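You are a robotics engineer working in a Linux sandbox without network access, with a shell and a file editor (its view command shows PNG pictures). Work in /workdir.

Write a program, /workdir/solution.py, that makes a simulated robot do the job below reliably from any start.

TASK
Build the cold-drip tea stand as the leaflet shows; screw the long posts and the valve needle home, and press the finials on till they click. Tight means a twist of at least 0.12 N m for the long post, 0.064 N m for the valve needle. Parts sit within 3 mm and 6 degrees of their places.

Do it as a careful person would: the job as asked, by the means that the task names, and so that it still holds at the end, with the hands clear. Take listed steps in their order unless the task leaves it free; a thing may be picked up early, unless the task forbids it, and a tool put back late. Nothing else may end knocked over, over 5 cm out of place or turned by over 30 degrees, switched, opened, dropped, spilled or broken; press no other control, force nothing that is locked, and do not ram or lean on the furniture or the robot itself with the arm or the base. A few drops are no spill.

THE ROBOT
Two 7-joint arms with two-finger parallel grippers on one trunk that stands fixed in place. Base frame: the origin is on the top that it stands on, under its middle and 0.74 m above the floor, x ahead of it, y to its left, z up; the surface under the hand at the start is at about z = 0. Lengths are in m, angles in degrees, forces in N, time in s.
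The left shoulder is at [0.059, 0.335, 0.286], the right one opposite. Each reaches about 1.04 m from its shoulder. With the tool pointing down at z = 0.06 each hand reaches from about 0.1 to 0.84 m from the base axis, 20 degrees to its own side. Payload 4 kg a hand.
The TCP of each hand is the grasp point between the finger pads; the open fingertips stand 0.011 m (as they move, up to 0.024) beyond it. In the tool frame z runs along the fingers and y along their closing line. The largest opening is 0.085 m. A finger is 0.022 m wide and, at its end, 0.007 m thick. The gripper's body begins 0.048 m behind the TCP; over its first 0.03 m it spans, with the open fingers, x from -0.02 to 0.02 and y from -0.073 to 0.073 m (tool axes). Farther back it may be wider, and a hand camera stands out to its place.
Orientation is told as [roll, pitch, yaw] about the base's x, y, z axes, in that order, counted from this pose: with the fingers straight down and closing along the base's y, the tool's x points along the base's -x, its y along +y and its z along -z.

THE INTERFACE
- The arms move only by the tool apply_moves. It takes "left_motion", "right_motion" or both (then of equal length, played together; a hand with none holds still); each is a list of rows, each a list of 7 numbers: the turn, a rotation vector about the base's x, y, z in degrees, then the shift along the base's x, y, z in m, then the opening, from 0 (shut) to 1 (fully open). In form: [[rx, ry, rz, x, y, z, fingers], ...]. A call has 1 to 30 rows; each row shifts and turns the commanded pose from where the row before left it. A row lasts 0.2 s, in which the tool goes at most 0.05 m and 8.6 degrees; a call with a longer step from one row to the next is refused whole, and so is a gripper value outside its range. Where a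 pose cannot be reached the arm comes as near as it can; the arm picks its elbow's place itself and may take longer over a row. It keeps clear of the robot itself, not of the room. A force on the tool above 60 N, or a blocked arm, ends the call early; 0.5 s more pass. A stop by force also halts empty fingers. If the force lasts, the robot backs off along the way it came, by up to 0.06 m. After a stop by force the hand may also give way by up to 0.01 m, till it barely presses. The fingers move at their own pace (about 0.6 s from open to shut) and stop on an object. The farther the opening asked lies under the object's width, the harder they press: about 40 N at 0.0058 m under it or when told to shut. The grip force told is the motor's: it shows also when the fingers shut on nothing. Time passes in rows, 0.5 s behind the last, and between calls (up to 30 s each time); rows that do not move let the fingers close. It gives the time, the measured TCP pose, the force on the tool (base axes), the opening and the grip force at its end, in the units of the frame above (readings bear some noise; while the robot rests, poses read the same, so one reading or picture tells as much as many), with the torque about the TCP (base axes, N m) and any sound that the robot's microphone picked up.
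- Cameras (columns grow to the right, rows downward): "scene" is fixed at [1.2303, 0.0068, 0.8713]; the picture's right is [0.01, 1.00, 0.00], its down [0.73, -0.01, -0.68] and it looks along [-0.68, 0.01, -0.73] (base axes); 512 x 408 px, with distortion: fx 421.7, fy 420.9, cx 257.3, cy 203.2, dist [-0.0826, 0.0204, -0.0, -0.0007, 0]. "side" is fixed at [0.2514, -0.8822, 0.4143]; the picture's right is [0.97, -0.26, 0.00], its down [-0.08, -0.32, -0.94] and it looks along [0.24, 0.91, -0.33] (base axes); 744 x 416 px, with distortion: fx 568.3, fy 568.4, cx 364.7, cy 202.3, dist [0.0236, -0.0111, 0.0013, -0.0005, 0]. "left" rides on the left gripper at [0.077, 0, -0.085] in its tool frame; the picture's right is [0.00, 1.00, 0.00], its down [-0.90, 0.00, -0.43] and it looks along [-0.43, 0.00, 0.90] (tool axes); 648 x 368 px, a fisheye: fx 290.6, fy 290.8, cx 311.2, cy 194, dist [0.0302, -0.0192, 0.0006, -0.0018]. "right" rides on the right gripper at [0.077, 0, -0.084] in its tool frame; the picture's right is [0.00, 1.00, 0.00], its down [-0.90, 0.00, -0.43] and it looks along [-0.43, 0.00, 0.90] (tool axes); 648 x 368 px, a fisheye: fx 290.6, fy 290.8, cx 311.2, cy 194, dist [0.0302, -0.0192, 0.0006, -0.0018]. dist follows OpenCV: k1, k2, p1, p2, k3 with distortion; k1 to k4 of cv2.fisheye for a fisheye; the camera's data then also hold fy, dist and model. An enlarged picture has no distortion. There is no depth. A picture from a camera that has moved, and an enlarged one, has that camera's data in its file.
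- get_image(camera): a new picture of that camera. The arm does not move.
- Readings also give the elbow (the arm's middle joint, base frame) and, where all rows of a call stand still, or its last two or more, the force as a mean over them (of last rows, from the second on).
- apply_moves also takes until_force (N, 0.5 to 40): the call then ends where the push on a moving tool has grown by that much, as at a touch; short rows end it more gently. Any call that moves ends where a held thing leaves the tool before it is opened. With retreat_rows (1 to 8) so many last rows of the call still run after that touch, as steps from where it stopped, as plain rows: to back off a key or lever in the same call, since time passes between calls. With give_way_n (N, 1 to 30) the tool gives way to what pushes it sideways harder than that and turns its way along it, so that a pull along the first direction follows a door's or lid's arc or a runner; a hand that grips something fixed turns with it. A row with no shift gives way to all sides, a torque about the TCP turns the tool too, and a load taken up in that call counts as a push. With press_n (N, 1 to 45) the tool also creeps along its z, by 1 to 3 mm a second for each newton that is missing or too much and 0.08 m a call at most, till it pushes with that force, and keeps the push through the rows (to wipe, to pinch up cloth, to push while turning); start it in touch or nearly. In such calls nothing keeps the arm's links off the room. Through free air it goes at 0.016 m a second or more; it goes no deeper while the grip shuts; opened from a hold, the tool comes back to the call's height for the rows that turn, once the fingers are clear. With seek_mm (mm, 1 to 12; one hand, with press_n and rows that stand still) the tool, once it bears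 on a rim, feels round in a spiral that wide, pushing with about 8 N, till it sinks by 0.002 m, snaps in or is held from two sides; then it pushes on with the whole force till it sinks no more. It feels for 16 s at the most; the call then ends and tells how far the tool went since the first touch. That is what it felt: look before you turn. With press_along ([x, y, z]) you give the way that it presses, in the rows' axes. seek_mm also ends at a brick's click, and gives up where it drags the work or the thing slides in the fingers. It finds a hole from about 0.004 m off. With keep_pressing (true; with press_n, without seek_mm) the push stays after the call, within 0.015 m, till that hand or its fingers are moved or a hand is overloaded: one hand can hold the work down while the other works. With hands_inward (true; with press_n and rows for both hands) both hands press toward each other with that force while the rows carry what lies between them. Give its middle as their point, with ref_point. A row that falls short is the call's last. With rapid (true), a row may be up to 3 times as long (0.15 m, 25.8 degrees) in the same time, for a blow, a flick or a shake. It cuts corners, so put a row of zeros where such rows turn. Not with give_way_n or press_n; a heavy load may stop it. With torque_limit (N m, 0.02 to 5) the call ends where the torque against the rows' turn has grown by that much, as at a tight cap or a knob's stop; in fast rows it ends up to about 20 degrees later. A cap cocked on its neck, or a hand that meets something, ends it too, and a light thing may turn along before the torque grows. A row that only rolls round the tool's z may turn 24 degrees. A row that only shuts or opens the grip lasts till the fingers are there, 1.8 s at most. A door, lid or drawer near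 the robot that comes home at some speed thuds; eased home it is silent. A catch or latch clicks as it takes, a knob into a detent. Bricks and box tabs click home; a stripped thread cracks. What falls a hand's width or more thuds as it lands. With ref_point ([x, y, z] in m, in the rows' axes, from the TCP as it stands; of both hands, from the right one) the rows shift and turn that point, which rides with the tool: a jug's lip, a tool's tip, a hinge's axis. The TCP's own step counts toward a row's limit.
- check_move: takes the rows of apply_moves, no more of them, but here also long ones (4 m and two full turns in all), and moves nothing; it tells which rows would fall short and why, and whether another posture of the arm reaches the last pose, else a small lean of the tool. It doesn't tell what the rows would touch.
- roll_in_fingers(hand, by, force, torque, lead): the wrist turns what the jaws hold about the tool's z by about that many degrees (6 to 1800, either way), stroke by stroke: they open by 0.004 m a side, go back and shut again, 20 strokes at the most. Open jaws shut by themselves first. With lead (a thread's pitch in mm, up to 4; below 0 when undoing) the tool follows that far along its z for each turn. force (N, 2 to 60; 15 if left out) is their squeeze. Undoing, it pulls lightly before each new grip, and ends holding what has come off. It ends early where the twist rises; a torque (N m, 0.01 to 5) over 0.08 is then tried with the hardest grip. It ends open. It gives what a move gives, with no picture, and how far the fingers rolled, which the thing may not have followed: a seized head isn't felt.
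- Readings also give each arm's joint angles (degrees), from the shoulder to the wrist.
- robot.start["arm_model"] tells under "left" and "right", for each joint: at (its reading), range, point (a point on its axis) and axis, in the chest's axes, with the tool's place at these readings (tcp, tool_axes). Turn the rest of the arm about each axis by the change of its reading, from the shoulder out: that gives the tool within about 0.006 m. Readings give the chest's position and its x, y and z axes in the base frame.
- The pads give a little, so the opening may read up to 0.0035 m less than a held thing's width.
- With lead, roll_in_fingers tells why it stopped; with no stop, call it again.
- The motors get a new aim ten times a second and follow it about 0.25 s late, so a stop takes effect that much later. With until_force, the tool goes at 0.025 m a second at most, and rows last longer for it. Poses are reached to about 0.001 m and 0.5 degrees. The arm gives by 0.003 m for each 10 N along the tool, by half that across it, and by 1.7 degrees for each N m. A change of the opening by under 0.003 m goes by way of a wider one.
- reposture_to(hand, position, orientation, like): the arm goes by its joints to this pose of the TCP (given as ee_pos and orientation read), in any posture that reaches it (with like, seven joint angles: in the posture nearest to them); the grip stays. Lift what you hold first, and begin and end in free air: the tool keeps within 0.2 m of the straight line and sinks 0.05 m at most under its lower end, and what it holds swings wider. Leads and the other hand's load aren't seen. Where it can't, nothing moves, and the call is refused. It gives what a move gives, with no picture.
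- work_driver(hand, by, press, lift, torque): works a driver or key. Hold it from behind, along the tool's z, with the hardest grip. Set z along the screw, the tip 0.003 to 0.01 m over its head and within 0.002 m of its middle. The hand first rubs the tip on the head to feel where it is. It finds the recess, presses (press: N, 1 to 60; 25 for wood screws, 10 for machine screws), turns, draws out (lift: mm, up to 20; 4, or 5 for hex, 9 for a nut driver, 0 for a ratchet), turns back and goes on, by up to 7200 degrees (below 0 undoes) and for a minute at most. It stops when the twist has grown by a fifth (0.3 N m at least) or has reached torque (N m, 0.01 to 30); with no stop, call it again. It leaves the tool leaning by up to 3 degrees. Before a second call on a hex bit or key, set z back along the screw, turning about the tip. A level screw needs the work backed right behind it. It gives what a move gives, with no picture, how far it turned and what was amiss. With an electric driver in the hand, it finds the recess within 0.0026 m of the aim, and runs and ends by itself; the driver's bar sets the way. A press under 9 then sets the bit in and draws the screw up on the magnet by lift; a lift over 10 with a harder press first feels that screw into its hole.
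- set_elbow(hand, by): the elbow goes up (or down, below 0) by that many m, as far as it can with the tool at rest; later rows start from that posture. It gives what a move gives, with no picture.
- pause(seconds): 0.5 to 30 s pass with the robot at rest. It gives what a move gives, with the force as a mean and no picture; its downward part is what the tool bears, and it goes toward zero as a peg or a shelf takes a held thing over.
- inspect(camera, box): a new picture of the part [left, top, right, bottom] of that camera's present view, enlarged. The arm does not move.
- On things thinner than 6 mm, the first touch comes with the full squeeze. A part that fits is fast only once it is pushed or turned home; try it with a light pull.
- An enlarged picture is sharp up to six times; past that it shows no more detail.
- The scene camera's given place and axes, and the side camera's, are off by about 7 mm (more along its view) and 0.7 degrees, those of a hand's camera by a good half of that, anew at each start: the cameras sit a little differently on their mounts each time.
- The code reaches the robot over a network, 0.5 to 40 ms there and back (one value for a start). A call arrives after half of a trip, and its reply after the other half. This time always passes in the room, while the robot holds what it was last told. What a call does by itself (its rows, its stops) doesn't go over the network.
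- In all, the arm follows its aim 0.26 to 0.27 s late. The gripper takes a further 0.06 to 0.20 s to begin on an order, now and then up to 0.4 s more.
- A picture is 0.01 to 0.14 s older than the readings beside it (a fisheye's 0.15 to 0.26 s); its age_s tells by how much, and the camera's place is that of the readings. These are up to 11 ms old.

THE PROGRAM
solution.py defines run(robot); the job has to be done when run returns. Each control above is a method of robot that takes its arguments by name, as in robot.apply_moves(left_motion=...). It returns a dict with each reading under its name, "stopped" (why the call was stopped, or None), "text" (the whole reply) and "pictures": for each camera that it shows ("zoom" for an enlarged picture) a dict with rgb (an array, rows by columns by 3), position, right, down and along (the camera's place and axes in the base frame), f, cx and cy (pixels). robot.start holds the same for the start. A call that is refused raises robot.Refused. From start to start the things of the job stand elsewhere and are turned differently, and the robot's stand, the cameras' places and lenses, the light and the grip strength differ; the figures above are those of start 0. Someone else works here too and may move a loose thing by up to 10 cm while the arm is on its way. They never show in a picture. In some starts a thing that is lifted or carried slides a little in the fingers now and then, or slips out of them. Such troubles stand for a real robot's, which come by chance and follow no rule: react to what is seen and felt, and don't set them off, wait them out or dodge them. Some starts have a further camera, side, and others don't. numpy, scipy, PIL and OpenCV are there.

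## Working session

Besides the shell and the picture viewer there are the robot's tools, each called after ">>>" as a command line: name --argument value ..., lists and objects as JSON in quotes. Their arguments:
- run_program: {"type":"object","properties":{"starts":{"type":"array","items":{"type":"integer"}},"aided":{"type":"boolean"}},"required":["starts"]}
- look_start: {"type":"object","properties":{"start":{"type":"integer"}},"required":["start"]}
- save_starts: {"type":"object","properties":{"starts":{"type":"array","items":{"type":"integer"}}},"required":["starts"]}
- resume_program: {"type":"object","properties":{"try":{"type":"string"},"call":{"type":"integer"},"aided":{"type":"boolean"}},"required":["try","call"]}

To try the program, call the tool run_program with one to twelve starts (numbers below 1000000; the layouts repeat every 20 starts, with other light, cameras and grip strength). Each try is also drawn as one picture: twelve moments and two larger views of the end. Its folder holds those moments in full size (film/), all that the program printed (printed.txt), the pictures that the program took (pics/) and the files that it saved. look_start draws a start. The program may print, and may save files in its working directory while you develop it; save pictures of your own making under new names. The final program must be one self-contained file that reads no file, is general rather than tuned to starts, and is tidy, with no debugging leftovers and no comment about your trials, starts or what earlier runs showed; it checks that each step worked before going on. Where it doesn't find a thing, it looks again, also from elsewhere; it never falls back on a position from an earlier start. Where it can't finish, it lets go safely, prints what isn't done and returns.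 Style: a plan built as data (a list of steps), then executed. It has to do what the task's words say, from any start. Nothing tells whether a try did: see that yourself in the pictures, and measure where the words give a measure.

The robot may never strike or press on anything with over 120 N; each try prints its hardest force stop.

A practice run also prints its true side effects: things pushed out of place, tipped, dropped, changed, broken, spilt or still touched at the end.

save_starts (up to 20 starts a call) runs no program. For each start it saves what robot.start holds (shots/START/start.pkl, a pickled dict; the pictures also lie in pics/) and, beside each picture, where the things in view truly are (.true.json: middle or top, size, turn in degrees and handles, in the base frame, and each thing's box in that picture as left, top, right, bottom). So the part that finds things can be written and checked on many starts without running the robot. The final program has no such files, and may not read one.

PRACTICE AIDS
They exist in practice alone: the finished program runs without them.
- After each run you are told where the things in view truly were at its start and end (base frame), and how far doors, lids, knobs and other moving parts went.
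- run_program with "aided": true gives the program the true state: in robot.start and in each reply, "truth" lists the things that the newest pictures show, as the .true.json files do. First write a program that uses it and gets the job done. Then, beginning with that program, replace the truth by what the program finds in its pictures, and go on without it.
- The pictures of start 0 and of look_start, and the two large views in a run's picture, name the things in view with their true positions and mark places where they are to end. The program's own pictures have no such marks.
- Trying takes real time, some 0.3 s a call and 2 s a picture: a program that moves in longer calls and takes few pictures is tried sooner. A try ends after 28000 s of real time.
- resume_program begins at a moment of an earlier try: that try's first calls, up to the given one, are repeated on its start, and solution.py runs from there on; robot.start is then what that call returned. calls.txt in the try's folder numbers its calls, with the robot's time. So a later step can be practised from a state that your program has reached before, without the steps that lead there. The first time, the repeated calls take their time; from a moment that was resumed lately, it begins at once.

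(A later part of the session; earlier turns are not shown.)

```bash
cd /workdir && cat src/m6_ways.py src/m7_cell.py
```

```text
# ---------------------------------------------------------------- ways and grasps

STANDOFF = 0.065
CRUISE = 0.15


def cheapest(options, *surcharges):
    """Yields the options, given as (cost, option), by rising cost; surcharges are worked out only as needed."""
    heap = sorted((cost, k, 0, option) for k, (cost, option) in enumerate(options) if cost < np.inf)
    while heap:
        cost, k, stage, option = heapq.heappop(heap)
        if stage == len(surcharges):
            yield cost, option
            continue
        cost += surcharges[stage](option)
        if cost < np.inf:
            heapq.heappush(heap, (cost, k, stage + 1, option))


def column(foot, height, step=0.02):
    """Poses from height above foot down to it."""
    return [moved(foot, UP * z) for z in np.linspace(height, 0, int(height / step) + 2)]


def ways(start, goal, cruise):
    """Paths from start to goal that rise, cross over and come down, the plainest first."""
    a, b = start[:3, 3], goal[:3, 3]
    swing = unit(np.cross(start[:3, 2], goal[:3, 2])) * np.radians(angle(start[:3, 2], goal[:3, 2]))
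    twist = heading(inverse(nudged(start, np.r_[0, 0, 0, swing])) @ goal)
    across, near = unit(np.cross(UP, b - a)), np.linalg.norm((b - a)[:2]) < 0.08
    levels = [0.0] * int(near) + [cruise] + [z for z in (0.24, 0.3, 0.36, 0.42, 0.48) if z > cruise + 0.02] + [0.0]
    bends = [(0, 1, 0), (0.35, 1, 0), (0, 0.65, 0), (0.35, 0.65, 0), (0.3, 0.7, 0.15), (0.3, 0.7, -0.15)]
    for level, (first, last, aside), spin in itertools.product(levels, bends, (twist, twist - 360 * np.sign(twist))):
        vias = [(np.maximum(a + s * (b - a), [-np.inf, -np.inf, level]) + aside * across, s) for s in (first, last)]
        path, degrees = [], abs(spin) + np.degrees(np.linalg.norm(swing))
        for (p, s), (q, t) in itertools.pairwise([(a, 0), *vias, (b, 1)]):
            count = int(np.ceil(max(np.linalg.norm(q - p) / 0.04, degrees * (t - s) / 8) - 1e-6))
            for share in np.linspace(0, 1, count + 1)[bool(not path):] if count else ():
                done = s + share * (t - s)
                path.append(nudged(start @ turn("z", spin * done), np.r_[p + share * (q - p) - a, swing * done]))
        yield spin, path or [goal]


class Room:
    """The things that an arm has to keep clear of."""

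    FAR = 0.02

    def __init__(self, things):
        self.things = things
        corners = [apply(thing.pose, thing.shape.hull) for thing in things]
        self.low = np.array([c.min(0) - t.margin for c, t in zip(corners, things)]) - 1.5 * self.FAR
        self.high = np.array([c.max(0) + t.margin for c, t in zip(corners, things)]) + 1.5 * self.FAR

    def gaps(self, points, radii, extra=0.0):
        """For each thing near the balls: how much room is left between them and it."""
        points, radii = points.reshape(-1, 3), np.broadcast_to(radii, points.shape[:-1]).ravel()
        low, high = self.low - extra, self.high + extra
        for k in np.flatnonzero(np.all((low < points.max(0)) & (high > points.min(0)), 1)):
            thing, near = self.things[k], np.flatnonzero(points[:, 2] < high[k, 2])
            near = near[np.all((points[near] > low[k]) & (points[near] < high[k]), 1)]
            if len(near):
                yield np.min(thing.shape.gap(apply(inverse(thing.pose), points[near])) - radii[near]) - thing.margin

    def clearance(self, poses, cloud):
        return list(self.gaps(np.array([apply(p, cloud[:, :3]) for p in poses]), cloud[:, 3]))

    def crowding(self, poses, cloud):
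        """A cost that grows as the cloud, at these poses, comes near to things; infinite if it meets one."""
        gaps = np.array(self.clearance(poses, cloud))
        return np.inf if np.any(gaps < 0) else np.sum(np.maximum(1 - gaps / 0.015, 0) ** 2)

    def route(self, model, joints, start, goal, cloud, then=(), accept=None):
        """A free path to goal from which the arm can go on through the poses then, and its last joints."""
        cruise = CRUISE - min(np.min(cloud[:, :3] @ p[2, :3]) for p in (start, goal))
        ends = [min(self.clearance([p], cloud), default=self.FAR) - 2 * MM for p in (start, goal)]
        stuck = {}
        for spin, path in ways(start, goal, cruise):
            if stuck.get(spin, 0) > 7:
                continue
            postures = model.trace(joints, [*path, *then])
            if postures is None:
                stuck[spin] = stuck.get(spin, 0) + 1
            elif self.passes(model, [start, *path], postures, cloud, ends) and (not accept or accept([*path, *then])):
                return path, postures[-1]
        return None

    def passes(self, model, path, postures, cloud, ends):
        """Whether hand and arm keep a safe gap all along; near the ends the gap there is enough."""
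        points = np.array([apply(p, cloud[:, :3]) for p in path])
        points = np.concatenate([points, (points[1:] + points[:-1]) / 2])
        safe = 0.015
        for end, gap in zip((points[0], points[len(path) - 1]), ends):
            safe = np.minimum(safe, gap + 0.2 * np.linalg.norm(points - end, axis=2))
        bones = np.array([model.bones(joints) for joints in postures[::2] + postures[-1:]])
        return (all(gap > 0 for gap in self.gaps(points, cloud[:, 3] + safe))
                and all(gap > 0 for gap in self.gaps(bones, 0.055, extra=0.04)))


@dataclass
class Grasp:
    """A way to take a part: its pose (spun to suit), its pose in the tool's frame, and the fingers' opening."""
    place: np.ndarray
    held: np.ndarray
    opening: float
    tilt: float

    @property
    def tool(self):
        return self.place @ inverse(self.held)


@cache
def pad_places(name, tilt, up):
    """For a hand that leans by tilt from the part's axis: its axes, the places of its TCP that hold, and how well.

    up is the direction in the part's frame that points up as it is put down.
    """
    width, low, high, lowest = np.array(GRIPS[name]) * MM
    tip, axes, hull = fingertip(width), (turn("y", tilt) @ DOWN)[:3, :3], SHAPES[name].hull
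    tcp = np.insert(cells((-0.012, low - 0.02), (0.0121, high + 0.03), 0.0005).reshape(-1, 2)[::3], 1, 0, 1)
    tcp -= (tip - 0.008) * axes[:, 2]
    on_pad = (UP * np.linspace(low, high, 24)[:, None] - tcp[:, None]) @ axes
    touching = (np.abs(on_pad[..., 0]) < PAD_HALF_WIDTH - 2 * MM) & (np.abs(on_pad[..., 2] - tip + 0.016) < 0.016)
    contact, share = touching.mean(1) * (high - low), touching / (touching.sum(1, keepdims=True) + 1e-6)
    floor = lowest if up[2] > 0.9 else np.min(hull @ up) + 2 * MM
    fits = ((contact > min(4 * MM, 0.6 * (high - low)))
            & (np.min(hull @ axes[:, 2]) - tcp @ axes[:, 2] > -PALM)
            & (tcp @ up + np.min(finger_ends(width) @ axes.T @ up) > floor))
    merit = (np.minimum(contact / min(0.028, high - low), 1)
             - np.sum(share * (25 * np.abs(on_pad[..., 0]) + 0.3 * (on_pad[..., 2] > tip - 3 * MM)), 1))
    return pose(axes), tcp[fits], merit[fits]


def grasps(part, tilts, up, table):
    """Yields (cost, Grasp) for hands that lean by the tilts from the part's axis, from all sides."""
    width, low, high, _ = np.array(GRIPS[part.name]) * MM
    level = np.degrees(np.arctan2(part.pose[2, 1], part.pose[2, 0]))
    spins = (0, 180) if part.name == "shelf" else level + np.arange(0, 360, 15)
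    ends = (1, -1) if high - low > 0.05 and part.tilt > 30 else (1,)
    for tilt in tilts:
        axes, tcp, merit = pad_places(part.name, tilt, tuple(np.round(up, 3)))
        for spin, spare in itertools.product(spins, (0.018, 0.01)):
            place, opening = part.pose @ turn("z", spin), min(width + spare, WIDEST)
            tool = place @ axes
            lean = angle(tool[:3, 2], -UP)
            if lean > 58 or not len(tcp):
                continue
            tips = np.concatenate([finger_ends(width), finger_ends(opening)]) @ tool[:3, :3].T
            tips = apply(place, tcp)[:, None] + tips
            clear = np.all(tips[..., 2] > MAT_TOP * (table.inset(tips[..., :2]) > -3 * MM) + 1.5 * MM, 1)
            for end in ends if clear.any() else ():
                best = np.where(clear, merit + end * tcp[:, 2], -np.inf).argmax()
                cost = (lean + abs(tilt)) / 35 + 2 * (1 - merit[best]) + 2 * abs(tool[2, 1])
                yield (cost + 0.7 * (spare < 0.015) + 0.5 * (end < 0),
                       Grasp(place, inverse(moved(axes, tcp[best])), opening, tilt))


def viewpoints(arm, target, reach, azimuth):
    """Yields (cost, tool pose) from which the hand's camera sees the target from about that far and that side."""
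    outward = unit((target - arm.model.shoulder) * [1, 1, 0])
    for lean, spin, extra in itertools.product((0, 15, -15, 30, 45), (0, 25, -25, 50, -50), (0, 0.06, 0.15)):
        axes = turn(np.cross(outward, UP), lean) @ turn("z", azimuth + spin) @ DOWN
        tool = shift(*target) @ axes @ shift(-0.04, 0, 0.085 - reach - extra)
        yield abs(lean) / 20 + abs(spin) / 30 + extra * 12 + arm.model.strain(tool), tool


# ---------------------------------------------------------------- the work place

SEARCH_ORDER = ("plinth", "shelf", "dripper", "spreader", "needle", "coaster", "long post", "beaker", "lid",
                "short post", "strainer", "tank", "finial")
FAR_STATIONS = ((0.4, -90), (0.29, 0), (0.31, 90))
NEAR_STATIONS = ((0.17, 90), (0.17, 0), (0.17, -90))


class Bench:
    """What is known of the work place, and how the arms get about in it and look at it."""

    def __init__(self, robot):
        self.arms = [Arm(robot, hand) for hand in HANDS]
        self.table = self.leaflet = None
        self.loose, self.built = [], []
        self.fixtures = [Thing("mast", np.eye(4)),
                         *(Thing("pillar", shift(*arm.model.shoulder[:2])) for arm in self.arms)]

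    def things(self):
        """All that is known to stand on the table."""
        carried = [arm.load for arm in self.arms]
        return [t for t in (self.leaflet, *self.loose, *self.built, *self.fixtures)
                if t and t.score and t not in carried]

    def room(self, arm, without=None, others_home=True):
        """What the arm has to keep clear of."""
        things = [t for t in self.things() if t is not without] + (self.table.things if self.table else [])
        for other in self.arms:
            if other is not arm:
                joints = other.HOME_JOINTS if others_home else other.joints
                hand = apply(other.model.forward(joints)[0], thinned(hand_cloud(85)[:, :3], 0.07))
                things += [Thing("joint", shift(*p), margin=0.01) for p in (*other.model.bones(joints), *hand)]
        return Room(things)

    def move(self, arm, goal, then=()):
        """Takes the arm to goal by a free way, if there is one from which it can go on through the poses then."""
        room = self.room(arm, others_home=False)
        route = room.route(arm.model, arm.joints, arm.aim, goal, arm.cloud(), then, arm.can_follow)
        if route:
            arm.travel(route[0])
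        return bool(route)

    def park(self, arm):
        """Takes the arm home, where it is clear of the work."""
        goals = [arm.home @ turn("z", spin) for spin in (0, 90, -90, 180)]
        if not arm.is_home() and not any(self.move(arm, goal) for goal in goals):
            arm.creep(moved(arm.aim, UP * 0.05))
            if not any(self.move(arm, goal) for goal in goals):
                raise Trouble(f"the {arm.hand} arm finds no way home")
        arm.unwind()

    def make_way_for(self, arm):
        for other in self.arms:
            if other is not arm:
                self.park(other)

    def view(self, arm, target, radius, reach, azimuth):
        """A picture of the target from about that far and that side, or None if the arm cannot get there."""
        room, cloud = self.room(arm), arm.cloud() + [0, 0, 0, 0.015]
        options = cheapest(viewpoints(arm, target, reach, azimuth), lambda tool: room.crowding([tool], cloud))
        for _, tool in itertools.islice(options, 12):
            self.make_way_for(arm)
            if self.move(arm, tool):
                return arm.look(target, radius)
        return None

    def views(self, arm, target, radius, stations, azimuth):
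        """Pictures of the target from those of the stations (distance, turn) that the arm gets to."""
        views = (self.view(arm, target, radius, reach, azimuth + spin) for reach, spin in stations)
        return [view for view in views if view]

    def overview(self, round_):
        """Pictures of the whole work area, taken from other places in each round."""
        views = []
        for arm in sorted(self.arms, key=Arm.is_home):
            arm.opening = WIDEST if arm.aim[2, 3] > 0.3 else arm.opening
            azimuth, y = ((180, 0.18), (20, 0.12), (100, 0.26))[round_]
            for x in (0.2, 0.46, 0.72):
                views += self.views(arm, np.array([x, y * arm.side, 0]), 1.0, [(0.445, 0)], azimuth * arm.side)
        return views

    def get_bearings(self, names):
        """Finds the mat, the leaflet and the plinth, calibrates the hands' cameras on it, and finds the parts."""
        for arm in self.arms:
            arm.rise_to(0.37)
        views = []
        for round_ in range(3):
            views += self.overview(round_)
            for arm in self.arms:
                arm.camera.mat_colour = mat_colour([view for view in views if view.camera is arm.camera])
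            self.table, self.leaflet = Table(views), find_leaflet(views)
            place, score = self.search(views, *WORK_AREA, step=0.006).find("plinth", reach=0.02)
            plinth = Thing("plinth", place)
            if self.leaflet and score > 0.15 and all(self.calibrate_on(arm, plinth, FAR_STATIONS) for arm in self.arms):
                break
        else:
            raise Trouble("the plinth or the leaflet is not to be seen")
        for view in views:
            view.mask_hand()
        self.table, self.leaflet = Table(views), find_leaflet(views) or self.leaflet
        self.loose = [plinth, *(Thing(name, score=0.0) for name in names if name != "plinth")]
        self.take_stock(views)
        for part in self.loose:
            if part.score > SURE and part.tilt < 6 and part.name != "finial":
                part.known = True
                if part.name == "needle":
                    self.fixtures.append(Thing("holder", standing(part.pose[:3, 3])))

    def calibrate_on(self, arm, plinth, stations):
        """Learns how the arm's camera sits on its mount; returns whether it saw the plinth well enough."""
        views = self.views(arm, plinth.pose[:3, 3], 0.14, stations, heading(arm.home @ DOWN))
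        if len(views) < 2:
            return False
        place = calibrate(arm.camera, views, best_shift(plinth.shape, views[:1], plinth.pose, np.eye(3), 0.02))
        if place is not None:
            plinth.pose = place
        return place is not None

    def search(self, views, low, high, step=0.004, known=()):
        """A search of that region, which leaves out the leaflet, the stand and the known things."""
        search = Search(views, self.table, low, high, step, [(t.shape, t.pose) for t in self.built])
        for thing in filter(None, (self.leaflet, *self.built, *known)):
            search.claim(thing)
        return search

    def take_stock(self, views=()):
        """Finds the loose parts that are lost or were moved, looking from more and more places."""
        views = list(views)
        for round_ in range(3):
            if round_ or not views:
                views += self.overview(round_)
            lost = [part for part in self.loose
                    if round_ == 2 or part.score <= SURE or colour_fit(part.shape, views, part.pose) < 0.15]
            search = self.search(views, *WORK_AREA, known=[part for part in self.loose if part not in lost])
            search.assign(sorted(lost, key=lambda part: SEARCH_ORDER.index(part.name)), 0.5 * SURE)
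            for part in lost:
                if 0 < part.score <= (SURE if part.tilt < 6 else PLAIN):
                    self.study(part)
            if all(part.score for part in self.loose):
                return

    def study(self, part):
        """Looks at a part closely from three sides to tell how it lies, or that it is gone."""
        views = []
        for arm in sorted(self.arms, key=lambda arm: np.linalg.norm(arm.model.shoulder - part.middle)
                          + 0.3 * arm.is_home()):
            if len(views) < 2:
                views += self.views(arm, part.middle, part.shape.reach + 0.04, [(0.2, 0), (0.2, 70), (0.2, 140)],
                                    arm.azimuth)
        others = [thing for thing in self.loose if thing is not part and thing.score > SURE]
        spot = part.middle[:2]
        part.lose()
        if views:
            search = self.search(views, spot - 0.04, spot + 0.04, 0.002, others)
            place, score = search.find(part.name, count=12, reach=0.008, enough=0.85)
            if score > SURE:
                part.pose, part.score, part.known = place, score, True

    def confirm(self, arm, part):
        """Measures a part's place from just above it; returns whether it is there."""
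        view = arm.look(part.middle, part.shape.reach + 0.02)
        screens = [(t.shape, t.pose) for t in self.things()
                   if t is not part and t.name in GRIPS and np.linalg.norm(t.middle - part.middle) < 0.2]
        give = 0 if part.tilt < 1 else 3
        place = best_shift(part.shape, [view], part.pose, np.eye(3), 0.008, screens)
        place, quality = fit_pose(part.shape, [view], place, [2, 2, 0.3, give, give, 2], screens=screens,
                                  spreads=(2, 1.5, 1, 0.6, 0.4))
        part.known = quality * np.sqrt(max(colour_fit(part.shape, [view], place), 0.3)) > SURE
        if part.known:
            part.pose = place
        return part.known

    def candidates(self, name):
        """The loose parts of that kind of which it is clear how they lie."""
        parts = [part for part in self.loose if part.name == name]
        for last in (False, True):
            if not all(part.score for part in parts):
                self.take_stock()
            for part in parts:
                if part.score and not any(twin.known for twin in parts):
                    self.study(part)
            known = [part for part in parts if part.known]
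            if known and (last or all(part.score for part in parts)):
                return known
        raise Trouble("it is not to be seen")

    def free_spots(self, part, lie, suits):
        """Some places on the bare mat where the part could be set down with the axes lie: (cost, pose)."""
        lie = settled(part.shape, lie @ shift(*-part.shape.middle), MAT_TOP)
        room = Room([thing for thing in self.things() if thing is not part])
        body = apply(lie, part.shape.hull)
        cloud = np.c_[body, np.full(len(body), 0.008 if part.name == "plinth" else 0.018)]
        rim = cv2.convexHull(np.float32(body[:, :2]))
        under = cells(body.min(0)[:2] - 0.004, body.max(0)[:2] + 0.004, 0.003).reshape(-1, 2)
        under = at_height(under[[cv2.pointPolygonTest(rim, tuple(p), True) > -0.004 for p in under]], MAT_TOP + MM)

        def blocked(place):
            points = apply(place, under)
            own = part.shape.gap(apply(inverse(part.pose), points)) < 0.012
            return 0 if np.all(self.table.is_bare(points[:, :2]) | own) else np.inf

        spots = cells(*WORK_AREA, 0.015).reshape(-1, 2)
        spots = spots[self.table.inset(spots) > 0.02]
        yaws = range(0, 360 if lie[2, 2] < 0.9 else 180 if part.name in OBLONG else 1, 15)
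        options = [(8 * np.linalg.norm(spot - [0.42, 0]), standing([*spot, 0], yaw)) for spot in spots for yaw in yaws]
        found = []
        for cost, place in cheapest(options, blocked, lambda place: 2 * room.crowding([place], cloud)):
            fresh = all(distance(place, other) > 0.04 or angle(place[:3, 0], other[:3, 0]) > 25 for _, other in found)
            if fresh and suits(place @ lie):
                found.append((cost, place))
            if len(found) == (8 if len(yaws) == 1 else 20):
                break
        return [(cost, place @ lie) for cost, place in found]
```

```bash
cd /workdir && cat src/m8_handle.py
```

```text
# ---------------------------------------------------------------- handling parts

UPRIGHT_TILTS = (0, 10, -10, 20, -20, 30, -30)
STEEP_TILTS = (40, -40, 50, -50, 60, -60, 70, -70)
LYING_TILTS = (50, -50, 70, -70, 90, -90, 110, -110, 135, -135)
WAYS_TO_LIE = ((np.eye(4), UPRIGHT_TILTS + STEEP_TILTS), (turn("y", 90), LYING_TILTS), (turn("y", -90), LYING_TILTS))
SET_DOWN_RISE = 0.04


def hovers(tool, rise):
    """Poses above a seat, (cost, pose); those aside from it let the camera see past the held part."""
    back = -unit(tool[:3, 0] * [1, 1, 0])
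    return [(cost, moved(tool, UP * rise + back * aside)) for cost, aside in ((0, 0.04), (0.5, 0.02), (1.2, 0))]


def upright(place, position):
    """The pose at that position, turned the least so that its z is vertical."""
    lean = unit(np.cross(place[:3, 2], UP)) * np.radians(angle(place[:3, 2], UP))
    return nudged(place, np.r_[position - place[:3, 3], lean])


def spun(targets, name):
    """The targets, (cost, pose), in all turns about the vertical that make no difference to the part."""
    return [(cost, place @ turn("z", spin)) for cost, place in targets
            for spin in range(0, 360, 360 if place[2, 2] < 0.9 else 180 if name in OBLONG else 15)]


def anywhere(place):
    return True


class Handler(Bench):
    """Picks parts up, carries them and sets them down."""

    def placings(self, arm, room, part, held, targets, rise):
        """Yields (cost, (tool pose, hover pose)) with which the arm could put the part on one of the targets."""
        hands = np.concatenate([tool_cloud(part.width), tool_cloud(part.width + 0.012)])
        loaded = tool_cloud(part.width, part.shape, held) + [0, 0, 0, 3 * MM]
        tools = [(cost, place @ inverse(held)) for cost, place in targets]
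        tools = [(cost + arm.model.strain(tool) + min(arm.model.strain(moved(tool, UP * STANDOFF)), 4) / 2, tool)
                 for cost, tool in tools]
        options = [(cost + extra + arm.model.strain(hover), (tool, hover))
                   for cost, tool in tools if cost < np.inf for extra, hover in hovers(tool, rise)]
        return cheapest(options, lambda o: room.crowding([o[0], moved(o[0], UP * rise / 2)], hands),
                        lambda o: room.crowding([moved(o[0], UP * rise), o[1]], loaded))

    def way_to_place(self, arm, room, joints, start, part, held, targets, rise, accept=None):
        """The way on which the arm can carry the part from start to above a target, and the tool's pose there."""
        cloud = tool_cloud(part.width, part.shape, held)
        best = itertools.islice(self.placings(arm, room, part, held, targets, rise), 24)
        best = sorted(best, key=lambda b: b[0] + np.linalg.norm(turn_between(start, b[1][0])) / 300)
        for _, (tool, hover) in best[:10]:
            route = room.route(arm.model, joints, start, hover, cloud, column(tool, rise), accept)
            if route:
                return route[0], tool
        return None

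    def choose_grasp(self, parts, tilts, targets, rise):
        """The best (arm, part, grasp) for taking one of the parts to one of the targets, or None."""
        rooms = {(arm, part): self.room(arm, without=part) for arm in self.arms for part in parts}
        options, placing_costs = [], {}
        for part in parts if targets else ():
            for cost, grasp in grasps(part, tilts, targets[0][1][2, :3], self.table):
                options += [(cost + arm.model.strain(grasp.tool) + arm.model.strain(moved(grasp.tool, UP * STANDOFF))
                             + np.linalg.norm(turn_between(arm.aim, grasp.tool)) / 300 + 0.3 * arm.is_home(),
                             (arm, part, grasp))
                            for arm in self.arms]

        def picking(option):
            arm, part, grasp = option
            cloud, poses = tool_cloud(grasp.opening), column(grasp.tool, STANDOFF)
            if min(part.shape.gap(apply(inverse(part.pose) @ p, cloud[:, :3])).min() for p in poses) < 0:
                return np.inf
            return rooms[arm, part].crowding(poses, cloud)

        def placing(option):
            arm, part, grasp = option
            key = (arm, grasp.tilt, *np.round(grasp.held[:3, 3] / 0.002))
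            if key not in placing_costs:
                best = self.placings(arm, rooms[arm, part], part, grasp.held, targets, rise)
                placing_costs[key] = next(best, (np.inf,))[0]
            return placing_costs[key]

        for _, (arm, part, grasp) in itertools.islice(cheapest(options, placing, picking), 24):
            above, down = moved(grasp.tool, UP * STANDOFF), column(grasp.tool, STANDOFF)
            route = self.room(arm).route(arm.model, arm.joints, arm.aim, above, tool_cloud(grasp.opening),
                                         down + down[::-1])
            if route and self.way_to_place(arm, rooms[arm, part], route[1], above, part, grasp.held, targets, rise):
                return arm, part, grasp
        return None

    def take_hold(self, arm, part, grasp):
        """Closes the fingers on the part; returns False where a closer look calls for another grasp."""
        self.make_way_for(arm)
        arm.opening, spin = grasp.opening, inverse(part.pose) @ grasp.place
        if not self.move(arm, moved(grasp.tool, UP * STANDOFF), column(grasp.tool, STANDOFF)):
            raise Trouble("there is no way to it")
        if not self.confirm(arm, part):
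            return False
        tool = part.pose @ spin @ inverse(grasp.held)
        if self.room(arm, without=part).crowding(column(tool, STANDOFF), tool_cloud(grasp.opening)) == np.inf:
            return False
        arm.aim, arm.clicked = arm.tool, False
        blocked = arm.creep(moved(tool, UP * 0.04), tool) and arm.tool[2, 3] > tool[2, 3] + 2.5 * MM
        if blocked:
            self.feel_pegs(arm)
        if blocked or not arm.grip(part):
            arm.rise_to(tool[2, 3] + STANDOFF)
            part.known = False
            raise Trouble("the fingers met something" if blocked else "the fingers did not close on it")
        arm.held = inverse(arm.tool) @ part.pose @ spin
        arm.held[1, 3] -= apply(arm.held, part.waist)[1]
        return True

    def feel_pegs(self, arm):
        """Notes something small and unseen under the fingertips."""
        for side in (-1, 1):
            tip = apply(arm.tool, [0, side * (arm.width / 2 + 4 * MM), fingertip(arm.width)])
            if tip[2] < MAT_TOP + 0.016:
                self.fixtures.append(Thing("peg", shift(*tip) @ shift(z=-0.012), margin=0.0))

    def pick(self, arm, part, grasp):
        """Takes the part and lifts it; returns False where a closer look calls for another grasp."""
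        if not self.take_hold(arm, part, grasp):
            return False
        if part.name == "shelf" and 1.5 * MAT_TOP < part.pose[2, 3] < 3 * MAT_TOP:
            self.fixtures.append(Thing("rails", moved(part.pose, -UP * 0.01), part.shape, margin=0.0))
        elif part.name == "long post" and part.tilt < 10 and part.pose[2, 3] < 2 * MAT_TOP:
            self.fixtures.append(Thing("peg", part.pose))
        clear = moved(arm.aim, UP * 0.015)
        arm.travel(glide(arm.aim, clear, 0.004) + glide(clear, moved(arm.aim, UP * STANDOFF), 0.02))
        return True

    def hover(self, arm, targets, rise):
        """Carries the load near one of the targets and measures it there; returns that target and the picture."""
        shape = arm.load.shape
        for _ in range(2):
            held = arm.held
            way = self.way_to_place(arm, self.room(arm), arm.joints, arm.aim, arm.load, held, targets, rise,
                                    arm.can_follow)
            if not way:
                raise Trouble("there is no way to its place")
            arm.travel(way[0])
            target = way[1] @ held
            view = arm.look(apply(target, shape.middle) + UP * rise / 2, max(0.11, shape.reach + 0.02))
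            self.measure_load(arm, view)
            if distance(held, arm.held) < 0.005 and angle(held[:3, 2], arm.held[:3, 2]) < 5:
                break
        return target, view

    def measure_load(self, arm, view):
        """Measures how the load sits in the fingers, where it may have slid down or swung."""
        shape, believed, across = arm.load.shape, arm.tool @ arm.held, arm.tool[:3, 1]
        pads = arm.tool @ shift(z=fingertip(arm.width) - 0.012)
        whole = edges_in_view(view, shape, believed).distinct_length().sum() + 0.04

        def trial(swing, slide, doubt):
            """The best fit after that swing and up to that slide, and how much speaks for it."""
            start = moved(pads @ turn("y", swing) @ inverse(pads) @ believed, -UP * slide / 2)
            start = best_shift(shape, [view], start, (UP * slide / 0.036, across / 8), 0.018)
            fit = fit_pose(shape, [view], start, [0.7, 1, 2 if slide else 0.5, 0.5, 3 if swing else 0.4, 0.3],
                           pads, spreads=(2, 1.5, 1, 0.6, 0.4))
            aside = apply(fit.place - start, arm.load.waist)[:2]
            return fit.evidence / whole - doubt - np.sum((aside / 0.006) ** 2), fit

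        trials = [trial(0, 0, 0), trial(0, 0.012, 0.08), trial(0, 0.036, 0.1)]
        if max(merit for merit, _ in trials) < 0.22 and shape.reach > 0.02:
            trials += [trial(swing * way, 0.036, 0.2) for swing in (6, 12, 19, 27, 36, 46, 58) for way in (1, -1)]
        _, fit = max(trials, key=lambda trial: trial[0])
        if fit.quality > 0.45:
            arm.held = inverse(arm.tool) @ fit.place

    def set_down(self, arm, targets):
        """Sets the load down on one of the targets on the mat."""
        part = arm.load
        target, _ = self.hover(arm, targets, SET_DOWN_RISE)
        tool, weight = target @ inverse(arm.held), max(-arm.force[2], 0)
        arm.creep(moved(tool, UP * SET_DOWN_RISE))
        if not arm.creep(moved(tool, UP * 0.008)):
            arm.creep(moved(tool, -UP * 0.012), force=weight + 3, step=0.002)
        part.pose = settled(part.shape, moved(target, (arm.tool - tool)[:3, 3]), MAT_TOP)
        part.known = part.tilt < 6
        arm.let_go()
        arm.rise_to(arm.aim[2, 3] + STANDOFF)

    def put_back(self, arm):
        """Sets the load down on the mat in whatever way its grasp allows."""
        part = arm.load
        for lie, _ in WAYS_TO_LIE:
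            spots = spun(self.free_spots(part, lie, anywhere), part.name)
            if self.way_to_place(arm, self.room(arm), arm.joints, arm.aim, part, arm.held, spots, SET_DOWN_RISE):
                return self.set_down(arm, spots)
        raise Trouble("there is no place to set it down")

    def reposition(self, part, suits=anywhere):
        """Sets the part down in the middle of the mat: upright, or else on its side, ready to be stood up."""
        room = self.room(self.arms[0], without=part)

        def can_be_raised(place):
            if distance(place, part.pose) < 0.04 and angle(place[:3, 2], part.pose[:3, 2]) < 25:
                return False
            return any(min(arm.model.strain(grasp.tool) + arm.model.strain(moved(grasp.tool, UP * STANDOFF))
                           for arm in self.arms) < 3
                       and room.crowding(column(grasp.tool, STANDOFF), tool_cloud(grasp.opening) + [0, 0, 0, MM]) < 9
                       for _, grasp in grasps(Thing(part.name, place), (50, -50, 60), UP, self.table))

        for lie, tilts in WAYS_TO_LIE:
            spots = spun(self.free_spots(part, lie, suits if lie[2, 2] > 0.9 else can_be_raised), part.name)
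            choice = self.choose_grasp([part], tilts, spots, SET_DOWN_RISE)
            if choice:
                if self.pick(*choice):
                    self.set_down(choice[0], spots)
                return
        for arm in self.arms:
            self.park(arm)
        part.known = False
        raise Trouble("no hand can take it")
```

```bash
cd /workdir && cat src/m9_build.py
```

```text
# ---------------------------------------------------------------- building

@dataclass(frozen=True)
class Step:
    """One part and how it is fitted; lengths are in mm, from the middle of the plinth's foot."""
    part: str
    on: str = None  # the part that gives it its place
    x: float = 0  # where its foot ends: along the plinth
    z: float = 0  # and above it
    rise: float = 20  # how far above that it is clear of the stand
    depth: float = 0  # how far it slides on or in
    thread: float = 0  # how far it is then screwed in, at 1 mm a turn
    twist: float = 0  # the twist (N m) that it is screwed to
    click: bool = False

    @property
    def seat(self):
        return shift(self.x * MM, 0, self.z * MM)


SIDES = (POST_X, -POST_X)
PLAN = [
    Step("plinth"),
    *(Step("long post", "plinth", x, 16, rise=25, depth=7, thread=4, twist=0.17) for x in SIDES),
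    Step("coaster", "plinth", 0, 16, rise=20, depth=3),
    Step("beaker", "coaster", 0, 28, rise=18),
    Step("shelf", "long post", 0, 116, rise=34, depth=20),
    Step("dripper", "shelf", 0, 102, rise=46, depth=24),
    Step("strainer", "dripper", 0, 116, rise=50, depth=36),
    Step("spreader", "strainer", 0, 155, rise=22, depth=6),
    *(Step("short post", "long post", x, 126, rise=25, depth=10) for x in SIDES),
    Step("shelf", "short post", 0, 196, rise=32, depth=17),
    *(Step("finial", "short post", x, 206, rise=22, depth=7, click=True) for x in SIDES),
    Step("tank", "shelf", 0, 197, rise=42, depth=9),
    Step("needle", "tank", 0, 210, rise=77, depth=10, thread=3, twist=0.09),
    Step("lid", "tank", 0, 266, rise=46, depth=6),
]
FRAME = ("plinth", "long post", "shelf", "short post")
ATTEMPTS = 7
STROKE, WRIST_RANGE = 208, 140
LOOSE, OVER_SEAT, SEATED, THREADED, FAST = range(5)


@dataclass
class Job:
    """How far a step has come."""
    step: Step
    stage: int = LOOSE
    arm: Arm = None
    part: Thing = None
    misses: int = 0  # insertions that failed with the present grasp
    turned: float = 0
    stand_checked: bool = False

    @property
    def in_hand(self):
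        return bool(self.arm and self.arm.load)


class Builder(Handler):
    """Carries out the steps of the plan."""

    def __init__(self, robot):
        super().__init__(robot)
        self.done, self.job = [], None

    def carry_out(self, step):
        """Does one step, trying again where something goes wrong; returns whether it is done."""
        self.job = Job(step)
        for _ in range(ATTEMPTS):
            try:
                if not self.loose:
                    self.get_bearings([each.part for each in PLAN])
                self.free_hands(self.job)
                part = self.fit(self.job) if step.on else self.lay_plinth()
            except Trouble as trouble:
                print(f"{step.part}: {trouble}")
            else:
                self.loose.remove(part)
                self.built.append(Thing(step.part, part.pose, margin=0.0))
                self.done.append(step)
                return True
        return False

    def free_hands(self, job):
        """Sets down a part that is held in a way that is of no use."""
        for arm in self.arms:
            if arm.load and (arm is not job.arm or job.misses > 1 and job.step.part != "needle"):
                job.stage, job.arm = LOOSE, None
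                self.put_back(arm)

    def finish(self):
        """Lets go of what is still held and takes both hands clear."""
        for arm in sorted(self.arms, key=lambda arm: not arm.load):
            try:
                if arm.load and self.job.stage >= SEATED:
                    arm.let_go()
                    arm.rise_to(arm.aim[2, 3] + STANDOFF)
                elif arm.load:
                    self.put_back(arm)
                self.park(arm)
            except Trouble as trouble:
                print(f"{arm.hand} hand: {trouble}")

    def lay_plinth(self):
        """Sees to it that the plinth lies where the stand can be built on it."""
        def within_reach(place):
            tools = [place @ s.seat @ shift(z=SHAPES[s.part].height + 0.015) @ DOWN for s in PLAN if s.thread]
            return all(min(arm.model.strain(tool) for arm in self.arms) < 1.1 for tool in tools)

        for _ in range(4):
            plinth, = self.candidates("plinth")
            if not within_reach(plinth.pose):
                self.reposition(plinth, within_reach)
                continue
            plinth.known = any([self.calibrate_on(arm, plinth, NEAR_STATIONS)
                                for arm in sorted(self.arms, key=Arm.is_home)])
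            if plinth.known:
                return plinth
        raise Trouble("it does not lie within reach")

    def fit(self, job):
        """Takes a step on from where it stands; returns the fitted part."""
        step = job.step
        if job.stage == LOOSE and not job.in_hand:
            self.fetch(job)
        if job.stage < SEATED and job.in_hand:
            self.insert(job)
        if job.stage < FAST and (step.thread or step.click):
            if not job.in_hand or step.thread and angle(job.arm.tool[:3, 2], -UP) > 4:
                self.check_fit(job)
                self.grip_from_above(job)
            if step.thread:
                self.screw_home(job)
            else:
                self.click_home(job)
        self.check_fit(job)
        return job.part

    def seats(self, step):
        """The poses in which the step's part may be put on the stand."""
        return spun([(0.0, moved(self.built[0].pose @ step.seat, UP * step.thread * MM))], step.part)

    def fetch(self, job):
        """Takes the step's part in a hand that can fit it, setting it down another way first where need be."""
        step, job.arm, job.misses = job.step, None, 0
        seats, rise = self.seats(step), (step.rise + step.thread) * MM
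        tilts = UPRIGHT_TILTS + STEEP_TILTS * (step.part == "needle")
        for _ in range(8):
            parts = self.candidates(step.part)
            parts = [job.part] if job.part in parts else parts
            choice = ((step.thread and self.choose_grasp(parts, (0,), seats, rise))
                      or self.choose_grasp(parts, tilts, seats, rise))
            if not choice:
                self.reposition(parts[0])
            elif self.pick(*choice):
                job.arm, job.part, _ = choice
                return
        raise Trouble("no grasp suits it")

    def grip_from_above(self, job):
        """Takes hold of the part where it sits, with the hand upright."""
        choice = self.choose_grasp([job.part], (0,), self.seats(job.step), job.step.rise * MM)
        if not choice or not self.take_hold(*choice):
            raise Trouble("no hand gets hold of it from above")
        job.arm, job.stage = choice[0], max(job.stage, SEATED)

    def fit_built(self, things, views, screens, sigma, reach=0.0, yaw=0.0):
        """Lays some of the built parts on the pictures: how they have to be moved, and how well they then fit."""
        frame = self.built[0].pose
        shape = Assembly([(t.shape, inverse(frame) @ t.pose) for t in things])
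        screens = screens + [(t.shape, t.pose) for t in self.built if t not in things and reach < 0.05]
        place = frame @ turn("z", yaw)
        if reach:
            place = best_shift(shape, views, place, np.eye(3), reach, screens, steps=max(8, int(reach / 0.005)))
        place, quality = fit_pose(shape, views, place, sigma, screens=screens,
                                  spreads=[s for s in (3, 2, 1.5, 1, 0.6, 0.4) if s < 1.6 * sigma[0]])
        return standing([*place[:2, 3], MAT_TOP], heading(place)) @ inverse(frame), quality

    def move_stand(self, motion):
        for thing in self.built:
            thing.pose = motion @ thing.pose

    def measure_stand(self, job, view, screens):
        """Brings the place of all that is built up to date, and looks for it anew if it is not seen there."""
        frame = [t for t in self.built if t.name in FRAME]
        motion, quality = self.fit_built(frame, [view], screens, [1.5, 1.5, 0.3, 0, 0, 0.4])
        if quality < 0.7:
            wider = self.fit_built(frame, [view], screens, [3, 3, 0.3, 0, 0, 3], reach=0.012)
            motion, quality = wider if wider[1] > quality + 0.2 else (motion, quality)
        if quality > 0.3:
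            self.move_stand(motion)
        elif not job.stand_checked:
            job.stand_checked = True
            views = self.views(job.arm, self.built[0].middle, 0.25, [(0.5, 0), (0.5, 80)], job.arm.azimuth)
            fits = [self.fit_built(self.built, views, [], [3, 3, 0.3, 0, 0, 3], 0.12, yaw)
                    for yaw in (range(-30, 31, 5) if views else ())]
            motion, quality = max(fits, key=lambda fit: fit[1], default=(None, 0))
            if quality > 0.3:
                self.move_stand(motion)
            raise Trouble("the stand was not seen in its place")

    def measure_seat(self, job, view, place):
        """Where the job's part, now at place, has to go; measured on the parts that it goes on."""
        step, screens = job.step, [(job.part.shape, place)]
        self.measure_stand(job, view, screens)
        plinth, offsets = self.built[0].pose, []
        hosts = [(thing, done) for thing, done in zip(self.built[1:], self.done[1:])
                 if thing.name == step.on and (done.x == step.x or step.part == "shelf")]
        for thing, done in hosts[-2 if step.part == "shelf" else -1:]:
            motion, quality = self.fit_built([thing], [view], screens, [0.7, 0.7, 0.2, 0, 0, 0.2])
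            offsets.append(((motion if quality > 0.35 else np.eye(4)) @ thing.pose - plinth @ done.seat)[:3, 3])
        offset = np.mean(offsets, 0) * [1, 1, 0] * (1 if step.depth else 0.5) if offsets else 0
        return moved(plinth @ step.seat, offset + UP * step.thread * MM * (job.stage < FAST))

    def insert(self, job):
        """Puts the load on its seat, or on the start of its thread, and keeps hold of it."""
        arm, step, rise = job.arm, job.step, job.step.rise * MM
        job.misses += 1
        _, view = self.hover(arm, self.seats(step), rise)
        place = arm.tool @ arm.held
        seat = self.measure_seat(job, view, place)
        if step.part == "shelf":
            target = seat @ turn("z", 180 * (seat[:3, 0] @ place[:3, 0] < 0))
        else:
            target = upright(place, seat[:3, 3])
        tool = target @ inverse(arm.held)
        arm.creep(moved(tool, UP * rise))
        job.stage, job.part.pose, arm.aim = OVER_SEAT, target, arm.tool
        if not arm.creep(moved(tool, UP * (step.depth + 5) * MM)):
            arm.aim = moved(arm.aim, (arm.tool - arm.aim)[:3, 3] / 2)
            if not arm.creep(moved(tool, -UP * 0.004), step=0.002):
                arm.creep(moved(tool, -UP * 0.008), step=0.002)

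        def within(millimetres):
            return (step.click and arm.clicked) or arm.tool[2, 3] - tool[2, 3] < millimetres * MM

        allowed = np.clip(0.3 * step.depth, 2, 3) if step.depth else 6
        if not within(allowed):
            arm.press(8)
        if not within(allowed) and arm.press(10, seek_mm=4):
            allowed = max(allowed, min(step.depth - 2, 5))
        if not within(allowed):
            arm.rise_to(tool[2, 3] + rise)
            raise Trouble("it does not go in")
        job.stage, job.misses = SEATED, 0

    def room_to_turn(self, arm, part, centred):
        """The least and the most degrees by which the hand can turn from the pose centred."""
        room, cloud = self.room(arm, without=part), tool_cloud(part.width + 0.012)

        def free(degrees):
            return room.crowding([centred @ turn("z", degrees)], cloud) < np.inf

        return [max(itertools.takewhile(free, range(0, 300 * way, 8 * way)), key=abs, default=0) for way in (-1, 1)]

    def screw_home(self, job):
        """Turns the part stroke by stroke, pressing it down, till it stops twice in a row at the step's twist."""
        arm, step = job.arm, job.step
        foot = (arm.tool @ arm.held)[:3, 3]
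        centred = upright(arm.tool @ DOWN, [*foot[:2], arm.tool[2, 3]]) @ DOWN
        least, most = self.room_to_turn(arm, job.part, centred)
        job.stage, at, stopped, limit = THREADED, 0, False, job.turned + (step.thread + 2) * 360
        while job.turned < limit:
            middle = at - arm.roll
            low, high = max(least, middle - WRIST_RANGE), min(most, middle + WRIST_RANGE)
            span = min(high - low, STROKE)
            if span < 40:
                raise Trouble("there is no room to turn it")
            first = np.clip(middle - span / 2, low, high - span)
            arm.let_go()
            turns = np.linspace(at, first, int(abs(at - first) / 22) + 2)[1:]
            arm.travel([centred @ turn("z", degrees) for degrees in turns], rapid=True)
            if not arm.grip(job.part):
                raise Trouble("the fingers did not close on it")
            force = np.clip(10 + 8 * (job.turned / 360 - step.thread - 0.5), 10, 24)
            degrees, tight = arm.twist(span, 3 if stopped else 8, force, step.twist)
            at, job.turned = first + degrees, job.turned + degrees
            if tight and stopped and degrees < 30:
                if job.turned < 360:
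                    raise Trouble("it jams")
                job.stage = FAST
                return
            stopped = tight
        raise Trouble("it does not get tight")

    def click_home(self, job):
        """Presses the part harder and harder till it has clicked."""
        for force in (12, 25, 40):
            if not job.arm.clicked:
                job.arm.press(force)
        job.stage = FAST if job.arm.clicked else OVER_SEAT
        if job.stage < FAST:
            job.arm.rise_to(job.arm.tool[2, 3] + job.step.rise * MM)
            raise Trouble("it does not click")

    def check_fit(self, job):
        """Takes the hand away and looks whether the part sits in its place; where in doubt, from more sides."""
        arm, part, shape = job.arm, job.part, job.part.shape
        if arm.load:
            arm.let_go()
        part.pose, part.score = upright(part.pose, self.seats(job.step)[0][1][:3, 3]), 1.0
        top = apply(part.pose, UP * shape.height)
        arm.rise_to(top[2] + 0.07)
        views = self.views(arm, top, 0.11, [(0.16, 0)], arm.azimuth) or [arm.look(top, 0.11)]
        seat = self.measure_seat(job, views[0], part.pose)
        start, screens = upright(part.pose, seat[:3, 3]), [(t.shape, t.pose) for t in self.built]

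        def sits(place):
            return distance(place, seat) < 3 * MM and angle(place[:3, 2], UP) < 6

        place, quality = fit_pose(shape, views, start, [2, 2, 1, 3, 3, 1], screens=screens)
        if job.stage < SEATED or quality < 0.25 or not sits(place):
            views += self.views(arm, top, 0.11, [(0.2, 70), (0.2, -70)], arm.azimuth)
            raised = moved(start, UP * max(job.step.depth, 3) * MM / 2)
            starts = [start, moved(start, UP * job.step.depth * MM),
                      *(tipped(shape, raised, axis, lean) for axis in "xy" for lean in (12, -12))]
            fits = [fit_pose(shape, views, s, [3, 3, 3, 6, 6, 2], screens=screens) for s in starts]
            place, quality = max(fits, key=lambda fit: fit[1] + 0.15 * sits(fit[0]))
        seen = quality > (0.25 if sits(place) else 0.45)
        if job.stage >= THREADED or (sits(place) if seen else job.stage == SEATED):
            part.pose = upright(place, [*place[:2, 3], seat[2, 3]]) if seen and sits(place) else start
            return
        job.stage, part.pose, part.known = LOOSE, place, True
        if not seen:
            part.lose()
        raise Trouble("it does not sit right" if seen else "it is not in its place")


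def run(robot):
    builder = Builder(robot)
    for number, step in enumerate(PLAN):
        if not builder.carry_out(step):
            print("Not done:", ", ".join(each.part for each in PLAN[number:]))
            break
    else:
        print("The stand is built.")
    builder.finish()
```

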